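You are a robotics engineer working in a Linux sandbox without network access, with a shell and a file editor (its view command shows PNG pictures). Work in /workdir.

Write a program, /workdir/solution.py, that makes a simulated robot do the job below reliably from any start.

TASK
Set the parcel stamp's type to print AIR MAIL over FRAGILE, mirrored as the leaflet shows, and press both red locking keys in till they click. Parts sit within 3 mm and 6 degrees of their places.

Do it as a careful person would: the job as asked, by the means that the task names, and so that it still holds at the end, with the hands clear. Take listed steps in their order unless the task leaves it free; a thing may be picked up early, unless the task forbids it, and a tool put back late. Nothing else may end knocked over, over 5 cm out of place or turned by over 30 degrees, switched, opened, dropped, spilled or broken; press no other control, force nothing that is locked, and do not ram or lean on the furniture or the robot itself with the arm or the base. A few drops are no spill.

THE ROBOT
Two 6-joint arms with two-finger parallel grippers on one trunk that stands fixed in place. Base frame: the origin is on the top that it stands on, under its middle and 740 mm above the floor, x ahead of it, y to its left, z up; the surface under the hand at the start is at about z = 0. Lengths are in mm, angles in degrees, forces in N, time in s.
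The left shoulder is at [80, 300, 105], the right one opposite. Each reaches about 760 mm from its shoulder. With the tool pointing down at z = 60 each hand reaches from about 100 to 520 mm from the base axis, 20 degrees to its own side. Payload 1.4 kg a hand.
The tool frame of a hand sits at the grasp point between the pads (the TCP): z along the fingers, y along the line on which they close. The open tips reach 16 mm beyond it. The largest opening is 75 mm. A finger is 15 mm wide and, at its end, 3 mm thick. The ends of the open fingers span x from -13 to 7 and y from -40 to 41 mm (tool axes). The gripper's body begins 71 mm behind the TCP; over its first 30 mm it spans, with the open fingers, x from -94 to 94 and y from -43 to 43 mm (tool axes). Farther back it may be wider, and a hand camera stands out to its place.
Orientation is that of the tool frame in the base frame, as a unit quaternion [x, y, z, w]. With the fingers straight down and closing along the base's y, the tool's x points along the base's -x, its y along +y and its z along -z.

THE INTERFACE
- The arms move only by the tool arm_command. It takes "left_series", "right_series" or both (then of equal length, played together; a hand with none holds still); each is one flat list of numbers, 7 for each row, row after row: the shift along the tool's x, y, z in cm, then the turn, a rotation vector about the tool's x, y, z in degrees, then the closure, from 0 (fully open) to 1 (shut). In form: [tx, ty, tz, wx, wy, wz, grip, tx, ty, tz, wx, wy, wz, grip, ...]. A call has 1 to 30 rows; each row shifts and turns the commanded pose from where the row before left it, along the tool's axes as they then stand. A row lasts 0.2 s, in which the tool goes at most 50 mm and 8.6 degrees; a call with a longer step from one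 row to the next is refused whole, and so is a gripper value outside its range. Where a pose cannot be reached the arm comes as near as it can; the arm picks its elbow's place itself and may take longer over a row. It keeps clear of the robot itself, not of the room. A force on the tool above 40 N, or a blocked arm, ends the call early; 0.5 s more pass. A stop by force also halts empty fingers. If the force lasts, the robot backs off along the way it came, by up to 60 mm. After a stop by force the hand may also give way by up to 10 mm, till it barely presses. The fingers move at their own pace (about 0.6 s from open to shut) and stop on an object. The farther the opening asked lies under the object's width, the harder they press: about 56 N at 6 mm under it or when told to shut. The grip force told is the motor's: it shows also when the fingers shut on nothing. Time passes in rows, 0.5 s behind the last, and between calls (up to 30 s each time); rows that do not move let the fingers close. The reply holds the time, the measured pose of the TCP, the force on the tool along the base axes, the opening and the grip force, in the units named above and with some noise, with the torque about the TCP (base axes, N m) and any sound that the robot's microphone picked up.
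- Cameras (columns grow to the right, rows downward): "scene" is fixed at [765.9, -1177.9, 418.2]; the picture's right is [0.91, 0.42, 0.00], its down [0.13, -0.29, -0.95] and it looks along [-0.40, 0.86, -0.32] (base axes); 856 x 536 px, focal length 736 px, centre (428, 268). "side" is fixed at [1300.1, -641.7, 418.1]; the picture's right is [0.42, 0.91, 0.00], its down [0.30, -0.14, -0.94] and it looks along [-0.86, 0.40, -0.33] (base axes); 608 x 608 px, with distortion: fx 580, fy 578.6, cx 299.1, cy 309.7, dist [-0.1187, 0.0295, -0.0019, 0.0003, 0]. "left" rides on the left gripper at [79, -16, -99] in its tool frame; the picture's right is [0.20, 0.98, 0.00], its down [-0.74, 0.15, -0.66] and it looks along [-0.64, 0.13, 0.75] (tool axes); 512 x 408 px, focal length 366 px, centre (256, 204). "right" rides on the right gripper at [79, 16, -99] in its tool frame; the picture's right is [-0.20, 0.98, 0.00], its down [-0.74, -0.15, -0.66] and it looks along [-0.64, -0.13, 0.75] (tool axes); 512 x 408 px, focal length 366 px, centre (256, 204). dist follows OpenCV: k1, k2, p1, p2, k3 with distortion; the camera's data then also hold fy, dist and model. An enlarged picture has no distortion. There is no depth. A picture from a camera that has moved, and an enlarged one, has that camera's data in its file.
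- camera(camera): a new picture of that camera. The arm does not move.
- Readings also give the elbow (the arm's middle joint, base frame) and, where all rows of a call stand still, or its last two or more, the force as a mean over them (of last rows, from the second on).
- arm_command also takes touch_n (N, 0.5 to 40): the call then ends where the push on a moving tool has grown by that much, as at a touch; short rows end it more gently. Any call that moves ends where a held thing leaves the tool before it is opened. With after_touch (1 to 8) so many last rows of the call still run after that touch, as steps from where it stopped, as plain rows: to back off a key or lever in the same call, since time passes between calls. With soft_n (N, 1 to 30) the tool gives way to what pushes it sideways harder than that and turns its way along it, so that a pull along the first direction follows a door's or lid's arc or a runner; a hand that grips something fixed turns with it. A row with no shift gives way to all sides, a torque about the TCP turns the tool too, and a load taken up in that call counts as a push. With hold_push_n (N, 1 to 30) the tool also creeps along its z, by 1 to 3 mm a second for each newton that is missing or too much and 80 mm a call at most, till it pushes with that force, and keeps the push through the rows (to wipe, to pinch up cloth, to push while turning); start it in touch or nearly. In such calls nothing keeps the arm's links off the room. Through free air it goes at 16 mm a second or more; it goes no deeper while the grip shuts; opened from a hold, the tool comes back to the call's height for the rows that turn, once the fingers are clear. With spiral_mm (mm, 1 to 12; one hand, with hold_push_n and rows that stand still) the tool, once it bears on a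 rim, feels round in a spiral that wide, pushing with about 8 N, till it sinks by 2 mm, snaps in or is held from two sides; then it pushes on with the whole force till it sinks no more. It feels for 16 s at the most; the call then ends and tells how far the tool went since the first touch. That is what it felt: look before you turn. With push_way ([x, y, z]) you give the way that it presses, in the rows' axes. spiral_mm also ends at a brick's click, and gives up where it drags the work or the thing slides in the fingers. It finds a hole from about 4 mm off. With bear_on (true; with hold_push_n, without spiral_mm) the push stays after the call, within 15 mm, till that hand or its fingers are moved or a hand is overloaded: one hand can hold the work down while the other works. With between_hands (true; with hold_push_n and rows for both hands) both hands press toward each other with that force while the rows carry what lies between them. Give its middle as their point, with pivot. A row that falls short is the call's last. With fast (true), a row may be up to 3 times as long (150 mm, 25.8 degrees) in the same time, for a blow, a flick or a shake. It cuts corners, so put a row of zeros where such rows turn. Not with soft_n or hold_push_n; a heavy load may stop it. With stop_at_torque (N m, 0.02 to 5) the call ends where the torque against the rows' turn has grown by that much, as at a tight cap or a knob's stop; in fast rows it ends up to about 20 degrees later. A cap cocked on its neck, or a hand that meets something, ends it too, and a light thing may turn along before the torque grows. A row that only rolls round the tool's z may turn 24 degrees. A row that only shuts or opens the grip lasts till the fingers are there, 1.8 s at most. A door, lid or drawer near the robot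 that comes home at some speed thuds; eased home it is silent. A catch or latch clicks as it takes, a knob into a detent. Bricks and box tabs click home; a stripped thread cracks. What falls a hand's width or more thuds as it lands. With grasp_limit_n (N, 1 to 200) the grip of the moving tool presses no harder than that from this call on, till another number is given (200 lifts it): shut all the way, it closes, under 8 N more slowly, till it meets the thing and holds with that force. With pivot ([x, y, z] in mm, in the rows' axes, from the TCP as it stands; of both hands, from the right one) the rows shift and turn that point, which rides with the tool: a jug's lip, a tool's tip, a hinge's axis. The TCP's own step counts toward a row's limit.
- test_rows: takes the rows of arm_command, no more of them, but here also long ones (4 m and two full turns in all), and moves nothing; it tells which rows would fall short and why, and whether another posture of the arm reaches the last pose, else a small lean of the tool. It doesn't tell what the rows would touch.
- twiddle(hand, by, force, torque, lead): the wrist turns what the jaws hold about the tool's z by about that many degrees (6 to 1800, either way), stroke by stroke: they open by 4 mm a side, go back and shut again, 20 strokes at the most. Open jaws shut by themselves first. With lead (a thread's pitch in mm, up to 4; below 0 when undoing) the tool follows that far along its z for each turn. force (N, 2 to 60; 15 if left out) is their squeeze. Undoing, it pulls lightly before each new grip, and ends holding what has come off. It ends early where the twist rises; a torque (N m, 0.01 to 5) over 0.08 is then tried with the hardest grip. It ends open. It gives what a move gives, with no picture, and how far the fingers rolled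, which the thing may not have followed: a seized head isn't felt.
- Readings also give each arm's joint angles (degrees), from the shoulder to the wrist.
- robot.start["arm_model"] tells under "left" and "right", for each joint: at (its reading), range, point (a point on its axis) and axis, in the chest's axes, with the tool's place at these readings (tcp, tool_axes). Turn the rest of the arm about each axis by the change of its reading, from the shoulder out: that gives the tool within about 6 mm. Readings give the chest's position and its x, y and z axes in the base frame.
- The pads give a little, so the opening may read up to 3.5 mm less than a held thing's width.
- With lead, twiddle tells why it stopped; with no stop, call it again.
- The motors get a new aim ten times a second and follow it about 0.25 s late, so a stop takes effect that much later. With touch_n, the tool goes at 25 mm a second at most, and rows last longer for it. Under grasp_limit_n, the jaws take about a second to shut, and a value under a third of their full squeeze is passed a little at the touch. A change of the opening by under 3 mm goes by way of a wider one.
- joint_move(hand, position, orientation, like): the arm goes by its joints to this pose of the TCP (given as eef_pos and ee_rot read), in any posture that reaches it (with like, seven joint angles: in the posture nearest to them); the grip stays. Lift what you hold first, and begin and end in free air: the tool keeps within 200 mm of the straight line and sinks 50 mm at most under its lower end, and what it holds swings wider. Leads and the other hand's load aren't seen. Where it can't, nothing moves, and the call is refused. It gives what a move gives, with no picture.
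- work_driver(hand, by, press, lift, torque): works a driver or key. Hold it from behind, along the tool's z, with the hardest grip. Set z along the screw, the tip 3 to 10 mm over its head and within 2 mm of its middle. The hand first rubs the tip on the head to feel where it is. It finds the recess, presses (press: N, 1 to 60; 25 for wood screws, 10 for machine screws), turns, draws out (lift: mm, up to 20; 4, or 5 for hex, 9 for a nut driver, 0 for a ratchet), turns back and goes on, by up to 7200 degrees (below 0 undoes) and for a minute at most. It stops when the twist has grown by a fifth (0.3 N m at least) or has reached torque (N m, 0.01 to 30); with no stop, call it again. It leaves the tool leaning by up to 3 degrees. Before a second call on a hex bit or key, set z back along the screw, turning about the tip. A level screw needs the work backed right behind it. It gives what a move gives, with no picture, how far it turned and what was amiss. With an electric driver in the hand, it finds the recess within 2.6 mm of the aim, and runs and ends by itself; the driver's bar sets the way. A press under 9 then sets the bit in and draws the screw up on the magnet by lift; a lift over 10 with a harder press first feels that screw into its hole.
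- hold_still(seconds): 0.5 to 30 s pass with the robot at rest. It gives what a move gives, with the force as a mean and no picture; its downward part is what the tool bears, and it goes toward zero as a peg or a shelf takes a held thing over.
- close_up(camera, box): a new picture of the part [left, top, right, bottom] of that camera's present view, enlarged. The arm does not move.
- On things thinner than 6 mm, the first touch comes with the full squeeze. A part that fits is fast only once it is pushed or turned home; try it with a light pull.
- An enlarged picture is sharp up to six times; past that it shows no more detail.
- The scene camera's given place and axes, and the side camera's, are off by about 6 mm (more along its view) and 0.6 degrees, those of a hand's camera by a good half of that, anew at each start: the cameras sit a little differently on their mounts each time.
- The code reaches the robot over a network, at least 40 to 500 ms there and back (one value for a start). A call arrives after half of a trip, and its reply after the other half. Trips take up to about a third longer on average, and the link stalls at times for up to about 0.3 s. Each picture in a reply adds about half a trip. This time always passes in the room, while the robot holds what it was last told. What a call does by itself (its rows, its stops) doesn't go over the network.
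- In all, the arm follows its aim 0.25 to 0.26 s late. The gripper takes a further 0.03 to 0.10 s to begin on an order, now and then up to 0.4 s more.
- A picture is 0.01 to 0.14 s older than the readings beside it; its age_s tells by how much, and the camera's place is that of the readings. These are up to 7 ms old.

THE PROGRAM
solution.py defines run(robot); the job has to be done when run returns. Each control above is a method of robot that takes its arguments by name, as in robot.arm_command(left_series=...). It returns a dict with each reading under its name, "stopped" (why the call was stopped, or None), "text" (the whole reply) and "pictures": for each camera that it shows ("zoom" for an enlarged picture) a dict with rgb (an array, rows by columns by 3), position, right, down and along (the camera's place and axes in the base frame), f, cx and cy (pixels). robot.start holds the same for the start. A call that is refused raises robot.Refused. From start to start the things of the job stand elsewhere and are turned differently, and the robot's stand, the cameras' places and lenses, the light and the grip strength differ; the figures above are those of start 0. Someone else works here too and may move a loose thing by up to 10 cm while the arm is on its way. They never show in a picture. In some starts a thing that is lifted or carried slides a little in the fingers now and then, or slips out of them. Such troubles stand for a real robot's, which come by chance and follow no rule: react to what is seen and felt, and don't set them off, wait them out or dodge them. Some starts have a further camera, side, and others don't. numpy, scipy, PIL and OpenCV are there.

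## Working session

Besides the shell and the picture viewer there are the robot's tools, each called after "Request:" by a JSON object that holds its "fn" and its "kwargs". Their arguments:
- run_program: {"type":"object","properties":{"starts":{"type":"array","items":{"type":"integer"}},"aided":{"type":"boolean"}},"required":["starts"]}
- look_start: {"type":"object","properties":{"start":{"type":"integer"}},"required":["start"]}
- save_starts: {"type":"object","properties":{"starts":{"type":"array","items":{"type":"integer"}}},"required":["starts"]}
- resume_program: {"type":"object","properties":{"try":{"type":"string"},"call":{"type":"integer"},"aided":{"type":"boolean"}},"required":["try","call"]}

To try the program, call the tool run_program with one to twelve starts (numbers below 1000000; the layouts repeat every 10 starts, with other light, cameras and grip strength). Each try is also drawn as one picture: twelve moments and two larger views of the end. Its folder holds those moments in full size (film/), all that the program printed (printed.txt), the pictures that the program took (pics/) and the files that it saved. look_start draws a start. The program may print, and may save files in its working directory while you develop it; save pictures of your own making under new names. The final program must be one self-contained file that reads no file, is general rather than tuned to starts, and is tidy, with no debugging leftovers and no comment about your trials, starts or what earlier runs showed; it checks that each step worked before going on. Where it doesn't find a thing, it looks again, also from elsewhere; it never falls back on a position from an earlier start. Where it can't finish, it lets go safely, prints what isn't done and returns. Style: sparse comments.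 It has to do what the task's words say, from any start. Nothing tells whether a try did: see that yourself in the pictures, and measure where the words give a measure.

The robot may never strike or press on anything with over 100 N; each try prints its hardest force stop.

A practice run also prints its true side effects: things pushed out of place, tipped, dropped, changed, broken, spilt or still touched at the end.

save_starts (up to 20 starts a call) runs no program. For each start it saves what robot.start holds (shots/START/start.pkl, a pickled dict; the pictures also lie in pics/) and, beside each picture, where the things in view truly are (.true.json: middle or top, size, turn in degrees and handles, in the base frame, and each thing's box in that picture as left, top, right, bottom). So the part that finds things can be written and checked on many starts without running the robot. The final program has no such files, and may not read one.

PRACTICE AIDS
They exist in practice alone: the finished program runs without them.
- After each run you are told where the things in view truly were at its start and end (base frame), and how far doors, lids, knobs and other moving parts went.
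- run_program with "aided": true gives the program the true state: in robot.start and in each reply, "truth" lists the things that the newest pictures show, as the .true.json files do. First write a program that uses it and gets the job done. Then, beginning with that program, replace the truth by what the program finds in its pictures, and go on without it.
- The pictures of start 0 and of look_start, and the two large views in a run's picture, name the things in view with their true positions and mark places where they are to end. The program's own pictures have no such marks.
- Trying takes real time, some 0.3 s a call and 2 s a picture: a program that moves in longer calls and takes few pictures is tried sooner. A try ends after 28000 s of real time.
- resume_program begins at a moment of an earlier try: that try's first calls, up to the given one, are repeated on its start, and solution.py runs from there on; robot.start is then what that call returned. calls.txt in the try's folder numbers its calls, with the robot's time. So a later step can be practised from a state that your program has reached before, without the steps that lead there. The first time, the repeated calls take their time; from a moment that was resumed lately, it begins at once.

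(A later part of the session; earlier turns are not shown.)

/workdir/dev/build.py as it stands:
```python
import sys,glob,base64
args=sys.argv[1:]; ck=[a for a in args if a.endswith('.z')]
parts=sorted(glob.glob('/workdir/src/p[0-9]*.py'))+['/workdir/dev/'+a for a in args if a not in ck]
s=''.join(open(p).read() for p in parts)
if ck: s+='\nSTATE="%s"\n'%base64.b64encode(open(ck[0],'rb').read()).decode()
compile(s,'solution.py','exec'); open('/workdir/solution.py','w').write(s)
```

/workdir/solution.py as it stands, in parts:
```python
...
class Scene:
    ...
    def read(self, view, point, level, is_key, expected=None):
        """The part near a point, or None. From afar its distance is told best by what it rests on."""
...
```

Request:
{"fn": "run_program", "kwargs": {"starts": [120,121,122,123,124,125,126,127,128,129]}}

```text
start 120: the program ran to its end; ended at 1421 s after 1219 calls; force stops 0; side effects: none; picture: runs/053_start120/film.png
truly, at the start (base frame, mm): letter a type block middle [100.0, -38.0, 12.0], turned -82.0 degrees; letter a type block middle [325.0, 181.0, 12.0], turned 74.0 degrees; letter a type block middle [253.0, -107.0, 21.0], turned -69.0 degrees; letter i type block middle [236.0, -297.0, 12.0], turned 5.0 degrees; letter i type block middle [384.0, -64.0, 12.0], turned 125.0 degrees; letter i type block middle [363.0, -385.0, 12.0], turned 8.0 degrees; letter r type block middle [736.0, -264.0, 12.0], turned -28.0 degrees; letter r type block middle [354.0, -463.0, 12.0], turned 149.0 degrees; blank type block middle [416.0, -588.0, 11.0], turned -126.0 degrees; letter m type block middle [330.0, -331.0, 12.0], turned 155.0 degrees; letter l type block middle [457.0, -196.0, 12.0], turned -30.0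 degrees; letter l type block middle [612.0, -231.0, 12.0], turned -49.0 degrees; letter f type block middle [64.0, -161.0, 12.0], turned -7.0 degrees; letter g type block middle [65.0, -82.0, 12.0], turned -13.0 degrees; letter e type block middle [142.0, 84.0, 12.0], turned -81.0 degrees; locking key middle [508.0, -342.0, 10.0], turned -2.0 degrees
truly, at the end (base frame, mm): letter a type block middle [386.0, -225.0, 80.0], turned -45.0 degrees; letter a type block middle [388.0, -282.0, 80.0], turned -45.0 degrees; letter a type block middle [444.0, -283.0, 80.0], turned -45.0 degrees; letter i type block middle [375.0, -213.0, 80.0], turned -45.0 degrees; letter i type block middle [364.0, -258.0, 80.0], turned 133.0 degrees; letter i type block middle [432.0, -271.0, 80.0], turned -45.0 degrees; letter r type block middle [399.0, -293.0, 80.0], turned -45.0 degrees; letter r type block middle [421.0, -260.0, 80.0], turned -45.0 degrees; blank type block middle [408.0, -248.0, 79.0], turned 135.0 degrees; letter m type block middle [397.0, -236.0, 80.0], turned -45.0 degrees; letter l type block middle [363.0, -202.0, 80.0], turned -45.0 degrees; letter l type block middle [353.0, -247.0, 80.0], turned -45.0 degrees; letter f type block middle [410.0, -305.0, 80.0], turned -45.0 degrees; letter g type block middle [376.0, -271.0, 80.0], turned -45.0 degrees; letter e type block middle [341.0, -235.0, 80.0], turned -45.0 degrees; locking key middle [353.0, -191.0, 78.0], turned -45.0 degrees
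END [9, 8] loose 0 clicks 2 setbacks 1

start 121: the program ran to its end; ended at 1518 s after 1103 calls; force stops 0; side effects: none; picture: runs/053_start121/film.png
truly, at the start (base frame, mm): letter a type block middle [233.0, 146.0, 12.0], turned -30.0 degrees; letter a type block middle [373.0, -110.0, 12.0], turned 35.0 degrees; letter a type block middle [190.0, -348.0, 12.0], turned 138.0 degrees; letter i type block middle [307.0, -130.0, 12.0], turned 113.0 degrees; letter i type block middle [66.0, -88.0, 12.0], turned -75.0 degrees; letter i type block middle [275.0, -288.0, 12.0], turned -112.0 degrees; letter r type block middle [384.0, -473.0, 12.0], turned -6.0 degrees; letter r type block middle [470.0, -241.0, 12.0], turned -114.0 degrees; blank type block middle [423.0, -437.0, 11.0], turned -64.0 degrees; letter m type block middle [557.0, -299.0, 12.0], turned 178.0 degrees; letter l type block middle [719.0, -268.0, 12.0], turned -13.0 degrees; letter l type block middle [574.0, -237.0, 12.0], turned 107.0 degrees; letter f type block middle [497.0, -131.0, 12.0], turned -9.0 degrees; letter g type block middle [423.0, -157.0, 12.0], turned -164.0 degrees; letter e type block middle [393.0, -64.0, 12.0], turned -85.0 degrees; locking key middle [497.0, -370.0, 10.0], turned -104.0 degrees
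truly, at the end (base frame, mm): letter a type block middle [388.0, -281.0, 80.0], turned -45.0 degrees; letter a type block middle [444.0, -282.0, 80.0], turned -45.0 degrees; letter a type block middle [387.0, -224.0, 80.0], turned -45.0 degrees; letter i type block middle [433.0, -271.0, 80.0], turned 135.0 degrees; letter i type block middle [365.0, -257.0, 80.0], turned 135.0 degrees; letter i type block middle [375.0, -213.0, 80.0], turned 135.0 degrees; letter r type block middle [399.0, -293.0, 80.0], turned -44.0 degrees; letter r type block middle [421.0, -260.0, 80.0], turned -45.0 degrees; blank type block middle [410.0, -248.0, 79.0], turned -45.0 degrees; letter m type block middle [398.0, -236.0, 80.0], turned -45.0 degrees; letter l type block middle [353.0, -246.0, 80.0], turned -45.0 degrees; letter l type block middle [364.0, -201.0, 80.0], turned -45.0 degrees; letter f type block middle [411.0, -304.0, 80.0], turned -45.0 degrees; letter g type block middle [377.0, -269.0, 80.0], turned -46.0 degrees; letter e type block middle [342.0, -234.0, 80.0], turned -45.0 degrees; locking key middle [353.0, -191.0, 78.0], turned -45.0 degrees
END [9, 8] loose 0 clicks 2 setbacks 0

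start 122: the program ran to its end; ended at 1782 s after 1128 calls; force stops 0; side effects: none; picture: runs/053_start122/film.png
truly, at the start (base frame, mm): letter a type block middle [349.0, 30.0, 12.0], turned 157.0 degrees; letter a type block middle [334.0, -106.0, 12.0], turned 34.0 degrees; letter a type block middle [137.0, -168.0, 12.0], turned -65.0 degrees; letter i type block middle [267.0, -306.0, 12.0], turned -128.0 degrees; letter i type block middle [278.0, -172.0, 12.0], turned 158.0 degrees; letter i type block middle [364.0, -364.0, 12.0], turned 33.0 degrees; letter r type block middle [763.0, -520.0, 12.0], turned 51.0 degrees; letter r type block middle [428.0, -580.0, 12.0], turned -161.0 degrees; blank type block middle [369.0, -578.0, 11.0], turned -72.0 degrees; letter m type block middle [589.0, -278.0, 12.0], turned -148.0 degrees; letter l type block middle [312.0, -397.0, 12.0], turned 35.0 degrees; letter l type block middle [545.0, -291.0, 12.0], turned -41.0 degrees; letter f type block middle [463.0, -92.0, 12.0], turned -50.0 degrees; letter g type block middle [473.0, -187.0, 12.0], turned -91.0 degrees; letter e type block middle [128.0, 12.0, 12.0], turned -47.0 degrees; locking key middle [494.0, -360.0, 10.0], turned -108.0 degrees
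truly, at the end (base frame, mm): letter a type block middle [388.0, -281.0, 80.0], turned -45.0 degrees; letter a type block middle [444.0, -282.0, 80.0], turned -45.0 degrees; letter a type block middle [387.0, -224.0, 80.0], turned -45.0 degrees; letter i type block middle [375.0, -213.0, 80.0], turned 135.0 degrees; letter i type block middle [366.0, -258.0, 80.0], turned 134.0 degrees; letter i type block middle [433.0, -271.0, 80.0], turned -45.0 degrees; letter r type block middle [400.0, -292.0, 80.0], turned -45.0 degrees; letter r type block middle [421.0, -259.0, 80.0], turned -45.0 degrees; blank type block middle [410.0, -247.0, 79.0], turned -46.0 degrees; letter m type block middle [398.0, -235.0, 80.0], turned -45.0 degrees; letter l type block middle [364.0, -201.0, 80.0], turned -45.0 degrees; letter l type block middle [354.0, -246.0, 80.0], turned -43.0 degrees; letter f type block middle [411.0, -304.0, 80.0], turned -45.0 degrees; letter g type block middle [377.0, -269.0, 80.0], turned -45.0 degrees; letter e type block middle [342.0, -235.0, 80.0], turned -45.0 degrees; locking key middle [353.0, -191.0, 78.0], turned 135.0 degrees
END [9, 8] loose 0 clicks 2 setbacks 1

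start 123: the program ran to its end; ended at 1282 s after 974 calls; force stops 0; side effects: none; picture: runs/053_start123/film.png
truly, at the start (base frame, mm): letter a type block middle [284.0, -174.0, 12.0], turned -60.0 degrees; letter a type block middle [230.0, -187.0, 12.0], turned -129.0 degrees; letter a type block middle [352.0, -179.0, 12.0], turned -128.0 degrees; letter i type block middle [165.0, -451.0, 12.0], turned 31.0 degrees; letter i type block middle [220.0, 13.0, 12.0], turned -70.0 degrees; letter i type block middle [130.0, 58.0, 12.0], turned -124.0 degrees; letter r type block middle [662.0, -556.0, 12.0], turned 134.0 degrees; letter r type block middle [339.0, -627.0, 12.0], turned -105.0 degrees; blank type block middle [213.0, -396.0, 11.0], turned -75.0 degrees; letter m type block middle [349.0, -473.0, 12.0], turned 29.0 degrees; letter l type block middle [483.0, -290.0, 12.0], turned 83.0 degrees; letter l type block middle [387.0, -244.0, 12.0], turned 130.0 degrees; letter f type block middle [290.0, 3.0, 12.0], turned -21.0 degrees; letter g type block middle [254.0, -39.0, 12.0], turned -142.0 degrees; letter e type block middle [321.0, -108.0, 12.0], turned 76.0 degrees; locking key middle [395.0, -575.0, 10.0], turned -69.0 degrees
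truly, at the end (base frame, mm): letter a type block middle [315.0, -296.0, 80.0], turned -45.0 degrees; letter a type block middle [317.0, -352.0, 80.0], turned -45.0 degrees; letter a type block middle [373.0, -354.0, 80.0], turned -45.0 degrees; letter i type block middle [362.0, -342.0, 80.0], turned 135.0 degrees; letter i type block middle [304.0, -284.0, 80.0], turned 135.0 degrees; letter i type block middle [293.0, -329.0, 80.0], turned 135.0 degrees; letter r type block middle [329.0, -364.0, 80.0], turned -45.0 degrees; letter r type block middle [350.0, -331.0, 80.0], turned -45.0 degrees; blank type block middle [338.0, -318.0, 79.0], turned -45.0 degrees; letter m type block middle [326.0, -307.0, 80.0], turned -45.0 degrees; letter l type block middle [282.0, -317.0, 80.0], turned -45.0 degrees; letter l type block middle [292.0, -273.0, 80.0], turned -45.0 degrees; letter f type block middle [340.0, -375.0, 80.0], turned -45.0 degrees; letter g type block middle [305.0, -341.0, 80.0], turned -42.0 degrees; letter e type block middle [271.0, -306.0, 80.0], turned -45.0 degrees; locking key middle [260.0, -295.0, 78.0], turned -45.0 degrees
END [9, 8] loose 0 clicks 2 setbacks 0

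start 124: the program ran to its end; ended at 1272 s after 1199 calls; force stops 0; side effects: none; picture: runs/053_start124/film.png
truly, at the start (base frame, mm): letter a type block middle [498.0, -216.0, 12.0], turned -64.0 degrees; letter a type block middle [438.0, -171.0, 12.0], turned 53.0 degrees; letter a type block middle [553.0, -229.0, 12.0], turned 66.0 degrees; letter i type block middle [260.0, -195.0, 12.0], turned 177.0 degrees; letter i type block middle [179.0, -217.0, 12.0], turned -110.0 degrees; letter i type block middle [110.0, -216.0, 12.0], turned -132.0 degrees; letter r type block middle [534.0, -371.0, 12.0], turned 110.0 degrees; letter r type block middle [329.0, -327.0, 12.0], turned -49.0 degrees; blank type block middle [784.0, -253.0, 11.0], turned -161.0 degrees; letter m type block middle [461.0, -495.0, 12.0], turned -28.0 degrees; letter l type block middle [314.0, -131.0, 12.0], turned 163.0 degrees; letter l type block middle [547.0, -290.0, 12.0], turned -179.0 degrees; letter f type block middle [139.0, 69.0, 12.0], turned -7.0 degrees; letter g type block middle [498.0, -90.0, 12.0], turned 147.0 degrees; letter e type block middle [210.0, -297.0, 12.0], turned 179.0 degrees; locking key middle [756.0, -370.0, 10.0], turned 81.0 degrees
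truly, at the end (base frame, mm): letter a type block middle [386.0, -225.0, 80.0], turned -45.0 degrees; letter a type block middle [444.0, -283.0, 80.0], turned -45.0 degrees; letter a type block middle [388.0, -282.0, 80.0], turned -45.0 degrees; letter i type block middle [433.0, -272.0, 80.0], turned 135.0 degrees; letter i type block middle [375.0, -213.0, 80.0], turned -45.0 degrees; letter i type block middle [364.0, -258.0, 80.0], turned 133.0 degrees; letter r type block middle [421.0, -260.0, 80.0], turned -45.0 degrees; letter r type block middle [399.0, -293.0, 80.0], turned -45.0 degrees; blank type block middle [409.0, -247.0, 79.0], turned 135.0 degrees; letter m type block middle [397.0, -236.0, 80.0], turned -45.0 degrees; letter l type block middle [363.0, -202.0, 80.0], turned -45.0 degrees; letter l type block middle [353.0, -247.0, 80.0], turned -46.0 degrees; letter f type block middle [411.0, -305.0, 80.0], turned -45.0 degrees; letter g type block middle [376.0, -270.0, 80.0], turned -42.0 degrees; letter e type block middle [342.0, -235.0, 80.0], turned -46.0 degrees; locking key middle [331.0, -225.0, 78.0], turned -45.0 degrees
END [9, 8] loose 0 clicks 2 setbacks 1

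start 125: the program ran to its end; ended at 1589 s after 1204 calls; force stops 0; side effects: none; picture: runs/053_start125/film.png
truly, at the start (base frame, mm): letter a type block middle [346.0, -35.0, 12.0], turned 9.0 degrees; letter a type block middle [461.0, -182.0, 12.0], turned 28.0 degrees; letter a type block middle [254.0, -335.0, 12.0], turned -66.0 degrees; letter i type block middle [359.0, 42.0, 12.0], turned -74.0 degrees; letter i type block middle [272.0, 27.0, 12.0], turned -41.0 degrees; letter i type block middle [255.0, -253.0, 12.0], turned -10.0 degrees; letter r type block middle [497.0, -236.0, 12.0], turned 163.0 degrees; letter r type block middle [400.0, -464.0, 12.0], turned -103.0 degrees; blank type block middle [747.0, -307.0, 11.0], turned -46.0 degrees; letter m type block middle [505.0, -464.0, 8.0], turned -137.0 degrees; letter l type block middle [651.0, -584.0, 8.0], turned 102.0 degrees; letter l type block middle [611.0, -241.0, 12.0], turned 113.0 degrees; letter f type block middle [204.0, 94.0, 12.0], turned -129.0 degrees; letter g type block middle [224.0, -156.0, 10.0], turned -127.0 degrees; letter e type block middle [369.0, -81.0, 12.0], turned -82.0 degrees; locking key middle [535.0, -539.0, 10.0], turned -15.0 degrees
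truly, at the end (base frame, mm): letter a type block middle [389.0, -282.0, 80.0], turned -45.0 degrees; letter a type block middle [445.0, -283.0, 80.0], turned -45.0 degrees; letter a type block middle [387.0, -224.0, 80.0], turned -45.0 degrees; letter i type block middle [376.0, -213.0, 80.0], turned 135.0 degrees; letter i type block middle [365.0, -258.0, 80.0], turned -45.0 degrees; letter i type block middle [433.0, -271.0, 80.0], turned -45.0 degrees; letter r type block middle [422.0, -260.0, 80.0], turned -45.0 degrees; letter r type block middle [400.0, -293.0, 80.0], turned -45.0 degrees; blank type block middle [409.0, -248.0, 79.0], turned -45.0 degrees; letter m type block middle [398.0, -236.0, 80.0], turned -45.0 degrees; letter l type block middle [364.0, -202.0, 80.0], turned -45.0 degrees; letter l type block middle [353.0, -247.0, 80.0], turned -45.0 degrees; letter f type block middle [411.0, -305.0, 80.0], turned -45.0 degrees; letter g type block middle [376.0, -269.0, 80.0], turned -45.0 degrees; letter e type block middle [342.0, -235.0, 80.0], turned -45.0 degrees; locking key middle [332.0, -225.0, 78.0], turned -45.0 degrees
END [9, 8] loose 0 clicks 2 setbacks 0

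start 126: the program ran to its end; ended at 1457 s after 1237 calls; force stops 0; side effects: none; picture: runs/053_start126/film.png
truly, at the start (base frame, mm): letter a type block middle [474.0, -158.0, 12.0], turned 106.0 degrees; letter a type block middle [92.0, 90.0, 12.0], turned -106.0 degrees; letter a type block middle [129.0, -201.0, 12.0], turned -35.0 degrees; letter i type block middle [265.0, 62.0, 12.0], turned 43.0 degrees; letter i type block middle [263.0, -338.0, 12.0], turned -5.0 degrees; letter i type block middle [164.0, 29.0, 8.0], turned -58.0 degrees; letter r type block middle [543.0, -606.0, 12.0], turned 90.0 degrees; letter r type block middle [578.0, -371.0, 21.0], turned -3.0 degrees; blank type block middle [491.0, -553.0, 11.0], turned 119.0 degrees; letter m type block middle [580.0, -298.0, 12.0], turned -143.0 degrees; letter l type block middle [322.0, -356.0, 12.0], turned -7.0 degrees; letter l type block middle [696.0, -244.0, 12.0], turned -10.0 degrees; letter f type block middle [407.0, -128.0, 12.0], turned -135.0 degrees; letter g type block middle [360.0, -121.0, 12.0], turned 56.0 degrees; letter e type block middle [263.0, -263.0, 12.0], turned -154.0 degrees; locking key middle [363.0, -434.0, 10.0], turned -155.0 degrees
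truly, at the end (base frame, mm): letter a type block middle [444.0, -282.0, 80.0], turned -46.0 degrees; letter a type block middle [388.0, -281.0, 80.0], turned -45.0 degrees; letter a type block middle [386.0, -224.0, 80.0], turned -46.0 degrees; letter i type block middle [365.0, -257.0, 80.0], turned -45.0 degrees; letter i type block middle [433.0, -270.0, 80.0], turned -45.0 degrees; letter i type block middle [375.0, -213.0, 80.0], turned -46.0 degrees; letter r type block middle [400.0, -292.0, 80.0], turned -45.0 degrees; letter r type block middle [422.0, -259.0, 80.0], turned -45.0 degrees; blank type block middle [410.0, -247.0, 79.0], turned 134.0 degrees; letter m type block middle [398.0, -235.0, 80.0], turned -46.0 degrees; letter l type block middle [364.0, -201.0, 80.0], turned -46.0 degrees; letter l type block middle [353.0, -246.0, 80.0], turned -45.0 degrees; letter f type block middle [411.0, -304.0, 80.0], turned -45.0 degrees; letter g type block middle [377.0, -270.0, 80.0], turned -45.0 degrees; letter e type block middle [342.0, -234.0, 80.0], turned -45.0 degrees; locking key middle [353.0, -191.0, 78.0], turned 134.0 degrees
END [9, 8] loose 0 clicks 2 setbacks 3

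start 127: the program ran to its end; ended at 1259 s after 993 calls; force stops 0; side effects: none; picture: runs/053_start127/film.png
truly, at the start (base frame, mm): letter a type block middle [295.0, -121.0, 12.0], turned -149.0 degrees; letter a type block middle [261.0, -380.0, 12.0], turned -102.0 degrees; letter a type block middle [221.0, -310.0, 12.0], turned -49.0 degrees; letter i type block middle [123.0, 94.0, 12.0], turned -42.0 degrees; letter i type block middle [393.0, -105.0, 12.0], turned -28.0 degrees; letter i type block middle [44.0, -140.0, 12.0], turned 131.0 degrees; letter r type block middle [450.0, -316.0, 12.0], turned 12.0 degrees; letter r type block middle [533.0, -254.0, 12.0], turned -10.0 degrees; blank type block middle [618.0, -291.0, 11.0], turned -83.0 degrees; letter m type block middle [466.0, -132.0, 12.0], turned 143.0 degrees; letter l type block middle [358.0, -389.0, 12.0], turned 64.0 degrees; letter l type block middle [404.0, -186.0, 12.0], turned 89.0 degrees; letter f type block middle [366.0, -145.0, 12.0], turned -50.0 degrees; letter g type block middle [79.0, 62.0, 12.0], turned 134.0 degrees; letter e type block middle [47.0, -114.0, 10.0], turned -26.0 degrees; locking key middle [622.0, -608.0, 10.0], turned 3.0 degrees
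truly, at the end (base frame, mm): letter a type block middle [316.0, -224.0, 80.0], turned -45.0 degrees; letter a type block middle [318.0, -281.0, 80.0], turned -45.0 degrees; letter a type block middle [374.0, -282.0, 80.0], turned -45.0 degrees; letter i type block middle [294.0, -258.0, 80.0], turned 135.0 degrees; letter i type block middle [304.0, -213.0, 80.0], turned -45.0 degrees; letter i type block middle [362.0, -271.0, 80.0], turned -45.0 degrees; letter r type block middle [351.0, -259.0, 80.0], turned -45.0 degrees; letter r type block middle [329.0, -293.0, 80.0], turned -45.0 degrees; blank type block middle [338.0, -247.0, 79.0], turned -45.0 degrees; letter m type block middle [327.0, -235.0, 80.0], turned -45.0 degrees; letter l type block middle [282.0, -246.0, 80.0], turned -45.0 degrees; letter l type block middle [293.0, -202.0, 80.0], turned -45.0 degrees; letter f type block middle [340.0, -304.0, 80.0], turned -45.0 degrees; letter g type block middle [305.0, -269.0, 80.0], turned -45.0 degrees; letter e type block middle [271.0, -235.0, 80.0], turned -45.0 degrees; locking key middle [260.0, -224.0, 78.0], turned -45.0 degrees
END [9, 8] loose 0 clicks 2 setbacks 1

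start 128: the program ran to its end; ended at 1191 s after 1002 calls; force stops 0; side effects: none; picture: runs/053_start128/film.png
truly, at the start (base frame, mm): letter a type block middle [415.0, -71.0, 12.0], turned -22.0 degrees; letter a type block middle [153.0, -152.0, 12.0], turned -106.0 degrees; letter a type block middle [318.0, -151.0, 12.0], turned -139.0 degrees; letter i type block middle [368.0, -201.0, 12.0], turned -166.0 degrees; letter i type block middle [497.0, 5.0, 12.0], turned -29.0 degrees; letter i type block middle [207.0, -164.0, 12.0], turned -138.0 degrees; letter r type block middle [320.0, -463.0, 12.0], turned -59.0 degrees; letter r type block middle [364.0, -406.0, 12.0], turned 76.0 degrees; blank type block middle [315.0, -198.0, 11.0], turned -89.0 degrees; letter m type block middle [369.0, -246.0, 12.0], turned -160.0 degrees; letter l type block middle [398.0, -368.0, 12.0], turned -172.0 degrees; letter l type block middle [202.0, -445.0, 12.0], turned -120.0 degrees; letter f type block middle [126.0, 95.0, 10.0], turned -102.0 degrees; letter g type block middle [467.0, -35.0, 12.0], turned 124.0 degrees; letter e type block middle [422.0, -16.0, 12.0], turned 137.0 degrees; locking key middle [87.0, -647.0, 10.0], turned -35.0 degrees
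truly, at the end (base frame, mm): letter a type block middle [226.0, -325.0, 80.0], turned -90.0 degrees; letter a type block middle [265.0, -283.0, 80.0], turned -90.0 degrees; letter a type block middle [265.0, -365.0, 80.0], turned -90.0 degrees; letter i type block middle [265.0, -267.0, 80.0], turned -90.0 degrees; letter i type block middle [226.0, -292.0, 80.0], turned -91.0 degrees; letter i type block middle [265.0, -349.0, 80.0], turned -90.0 degrees; letter r type block middle [226.0, -341.0, 80.0], turned -90.0 degrees; letter r type block middle [265.0, -333.0, 80.0], turned -90.0 degrees; blank type block middle [265.0, -317.0, 79.0], turned 90.0 degrees; letter m type block middle [265.0, -299.0, 80.0], turned -90.0 degrees; letter l type block middle [226.0, -275.0, 80.0], turned -90.0 degrees; letter l type block middle [265.0, -251.0, 80.0], turned -90.0 degrees; letter f type block middle [226.0, -357.0, 80.0], turned -90.0 degrees; letter g type block middle [226.0, -309.0, 80.0], turned -90.0 degrees; letter e type block middle [226.0, -259.0, 80.0], turned -90.0 degrees; locking key middle [226.0, -244.0, 78.0], turned 90.0 degrees
END [9, 8] loose 0 clicks 2 setbacks 1

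start 129: the program ran to its end; ended at 1191 s after 1067 calls; force stops 0; side effects: none; picture: runs/053_start129/film.png
truly, at the start (base frame, mm): letter a type block middle [130.0, -19.0, 12.0], turned 118.0 degrees; letter a type block middle [145.0, -104.0, 12.0], turned -80.0 degrees; letter a type block middle [125.0, 140.0, 12.0], turned -94.0 degrees; letter i type block middle [259.0, -32.0, 12.0], turned -105.0 degrees; letter i type block middle [139.0, -186.0, 12.0], turned -10.0 degrees; letter i type block middle [346.0, -262.0, 12.0], turned 112.0 degrees; letter r type block middle [417.0, -172.0, 12.0], turned 118.0 degrees; letter r type block middle [409.0, -438.0, 12.0], turned -162.0 degrees; blank type block middle [272.0, -376.0, 11.0], turned -107.0 degrees; letter m type block middle [425.0, -276.0, 12.0], turned 177.0 degrees; letter l type block middle [377.0, -388.0, 12.0], turned 99.0 degrees; letter l type block middle [345.0, -302.0, 12.0], turned 123.0 degrees; letter f type block middle [255.0, 226.0, 12.0], turned 100.0 degrees; letter g type block middle [400.0, -214.0, 12.0], turned 54.0 degrees; letter e type block middle [333.0, -155.0, 12.0], turned -2.0 degrees; locking key middle [274.0, -552.0, 19.0], turned -27.0 degrees
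truly, at the end (base frame, mm): letter a type block middle [265.0, -183.0, 80.0], turned -90.0 degrees; letter a type block middle [265.0, -264.0, 80.0], turned -90.0 degrees; letter a type block middle [226.0, -224.0, 80.0], turned -90.0 degrees; letter i type block middle [226.0, -190.0, 80.0], turned -90.0 degrees; letter i type block middle [265.0, -167.0, 80.0], turned 90.0 degrees; letter i type block middle [265.0, -248.0, 80.0], turned -90.0 degrees; letter r type block middle [265.0, -232.0, 80.0], turned -90.0 degrees; letter r type block middle [226.0, -240.0, 80.0], turned -90.0 degrees; blank type block middle [265.0, -216.0, 79.0], turned -90.0 degrees; letter m type block middle [265.0, -199.0, 80.0], turned -90.0 degrees; letter l type block middle [226.0, -174.0, 80.0], turned -90.0 degrees; letter l type block middle [265.0, -151.0, 80.0], turned -90.0 degrees; letter f type block middle [226.0, -256.0, 80.0], turned -90.0 degrees; letter g type block middle [226.0, -208.0, 80.0], turned -90.0 degrees; letter e type block middle [226.0, -158.0, 80.0], turned -90.0 degrees; locking key middle [226.0, -143.0, 78.0], turned 90.0 degrees
END [9, 8] loose 0 clicks 2 setbacks 1
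```

```bash
cd /workdir; ls runs | tail -25; for d in runs/053_*; do echo "== $d"; grep -E "SETBACK|STOP|BUG|HEARD IN" $d/notes.txt | cut -c1-220; done
```

```text
051_start105
051_start106
051_start107
051_start108
051_start109
052_start110
052_start111
052_start112
052_start113
052_start114
052_start115
052_start116
052_start117
052_start118
052_start119
053_start120
053_start121
053_start122
053_start123
053_start124
053_start125
053_start126
053_start127
053_start128
053_start129
== runs/053_start120
[250 c1149 161s] !! SETBACK the part does not lie as it seemed
== runs/053_start121
== runs/053_start122
[152 c631 68s] !! SETBACK the part is out of reach
== runs/053_start123
== runs/053_start124
[247 c1108 135s] !! SETBACK the part is not where it was
== runs/053_start125
== runs/053_start126
[87 c250 30s] STOP stopped in row 9 (right hand): the held thing left the tool; the commanded pose is now the measured one
[87 c250 30s] !! SETBACK stopped in row 9 (right hand): the held thing left the tool; the commanded pose is now the measured one
[94 c287 33s] !! SETBACK out of reach
[94 c288 33s] STOP stopped in row 1 (right hand): the held thing left the tool; the commanded pose is now the measured one
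[152 c567 61s] !! SETBACK the part is not where it was
== runs/053_start127
[205 c869 81s] !! SETBACK the part does not lie as it seemed
== runs/053_start128
[113 c358 46s] !! SETBACK the part is not where it was
== runs/053_start129
[179 c759 70s] !! SETBACK the part has shifted in the fingers
```

```bash
cd /workdir/dev; python3 build.py; wc /workdir/solution.py; grep -nE "open\(|pickle|truth|dbg|watch|debug|imwrite|\.save\(|notes" /workdir/solution.py; python3 -c "import ast;ast.parse(open('/workdir/solution.py').read());print('ok')"; grep -n "print(" /workdir/solution.py
```

```text
  2349  14546 114998 /workdir/solution.py
ok
2315:                print(f"Row {row + 1} is not evened out.")
2336:                print(f"Row {row + 1} still lacks: {', '.join(missing)}.")
2338:            print(f"Keys that have not clicked home: {self.loose_keys()}.")
2346:        print(f"Not done: {reason}.")
2348:        print("The hand is not withdrawn.")
```

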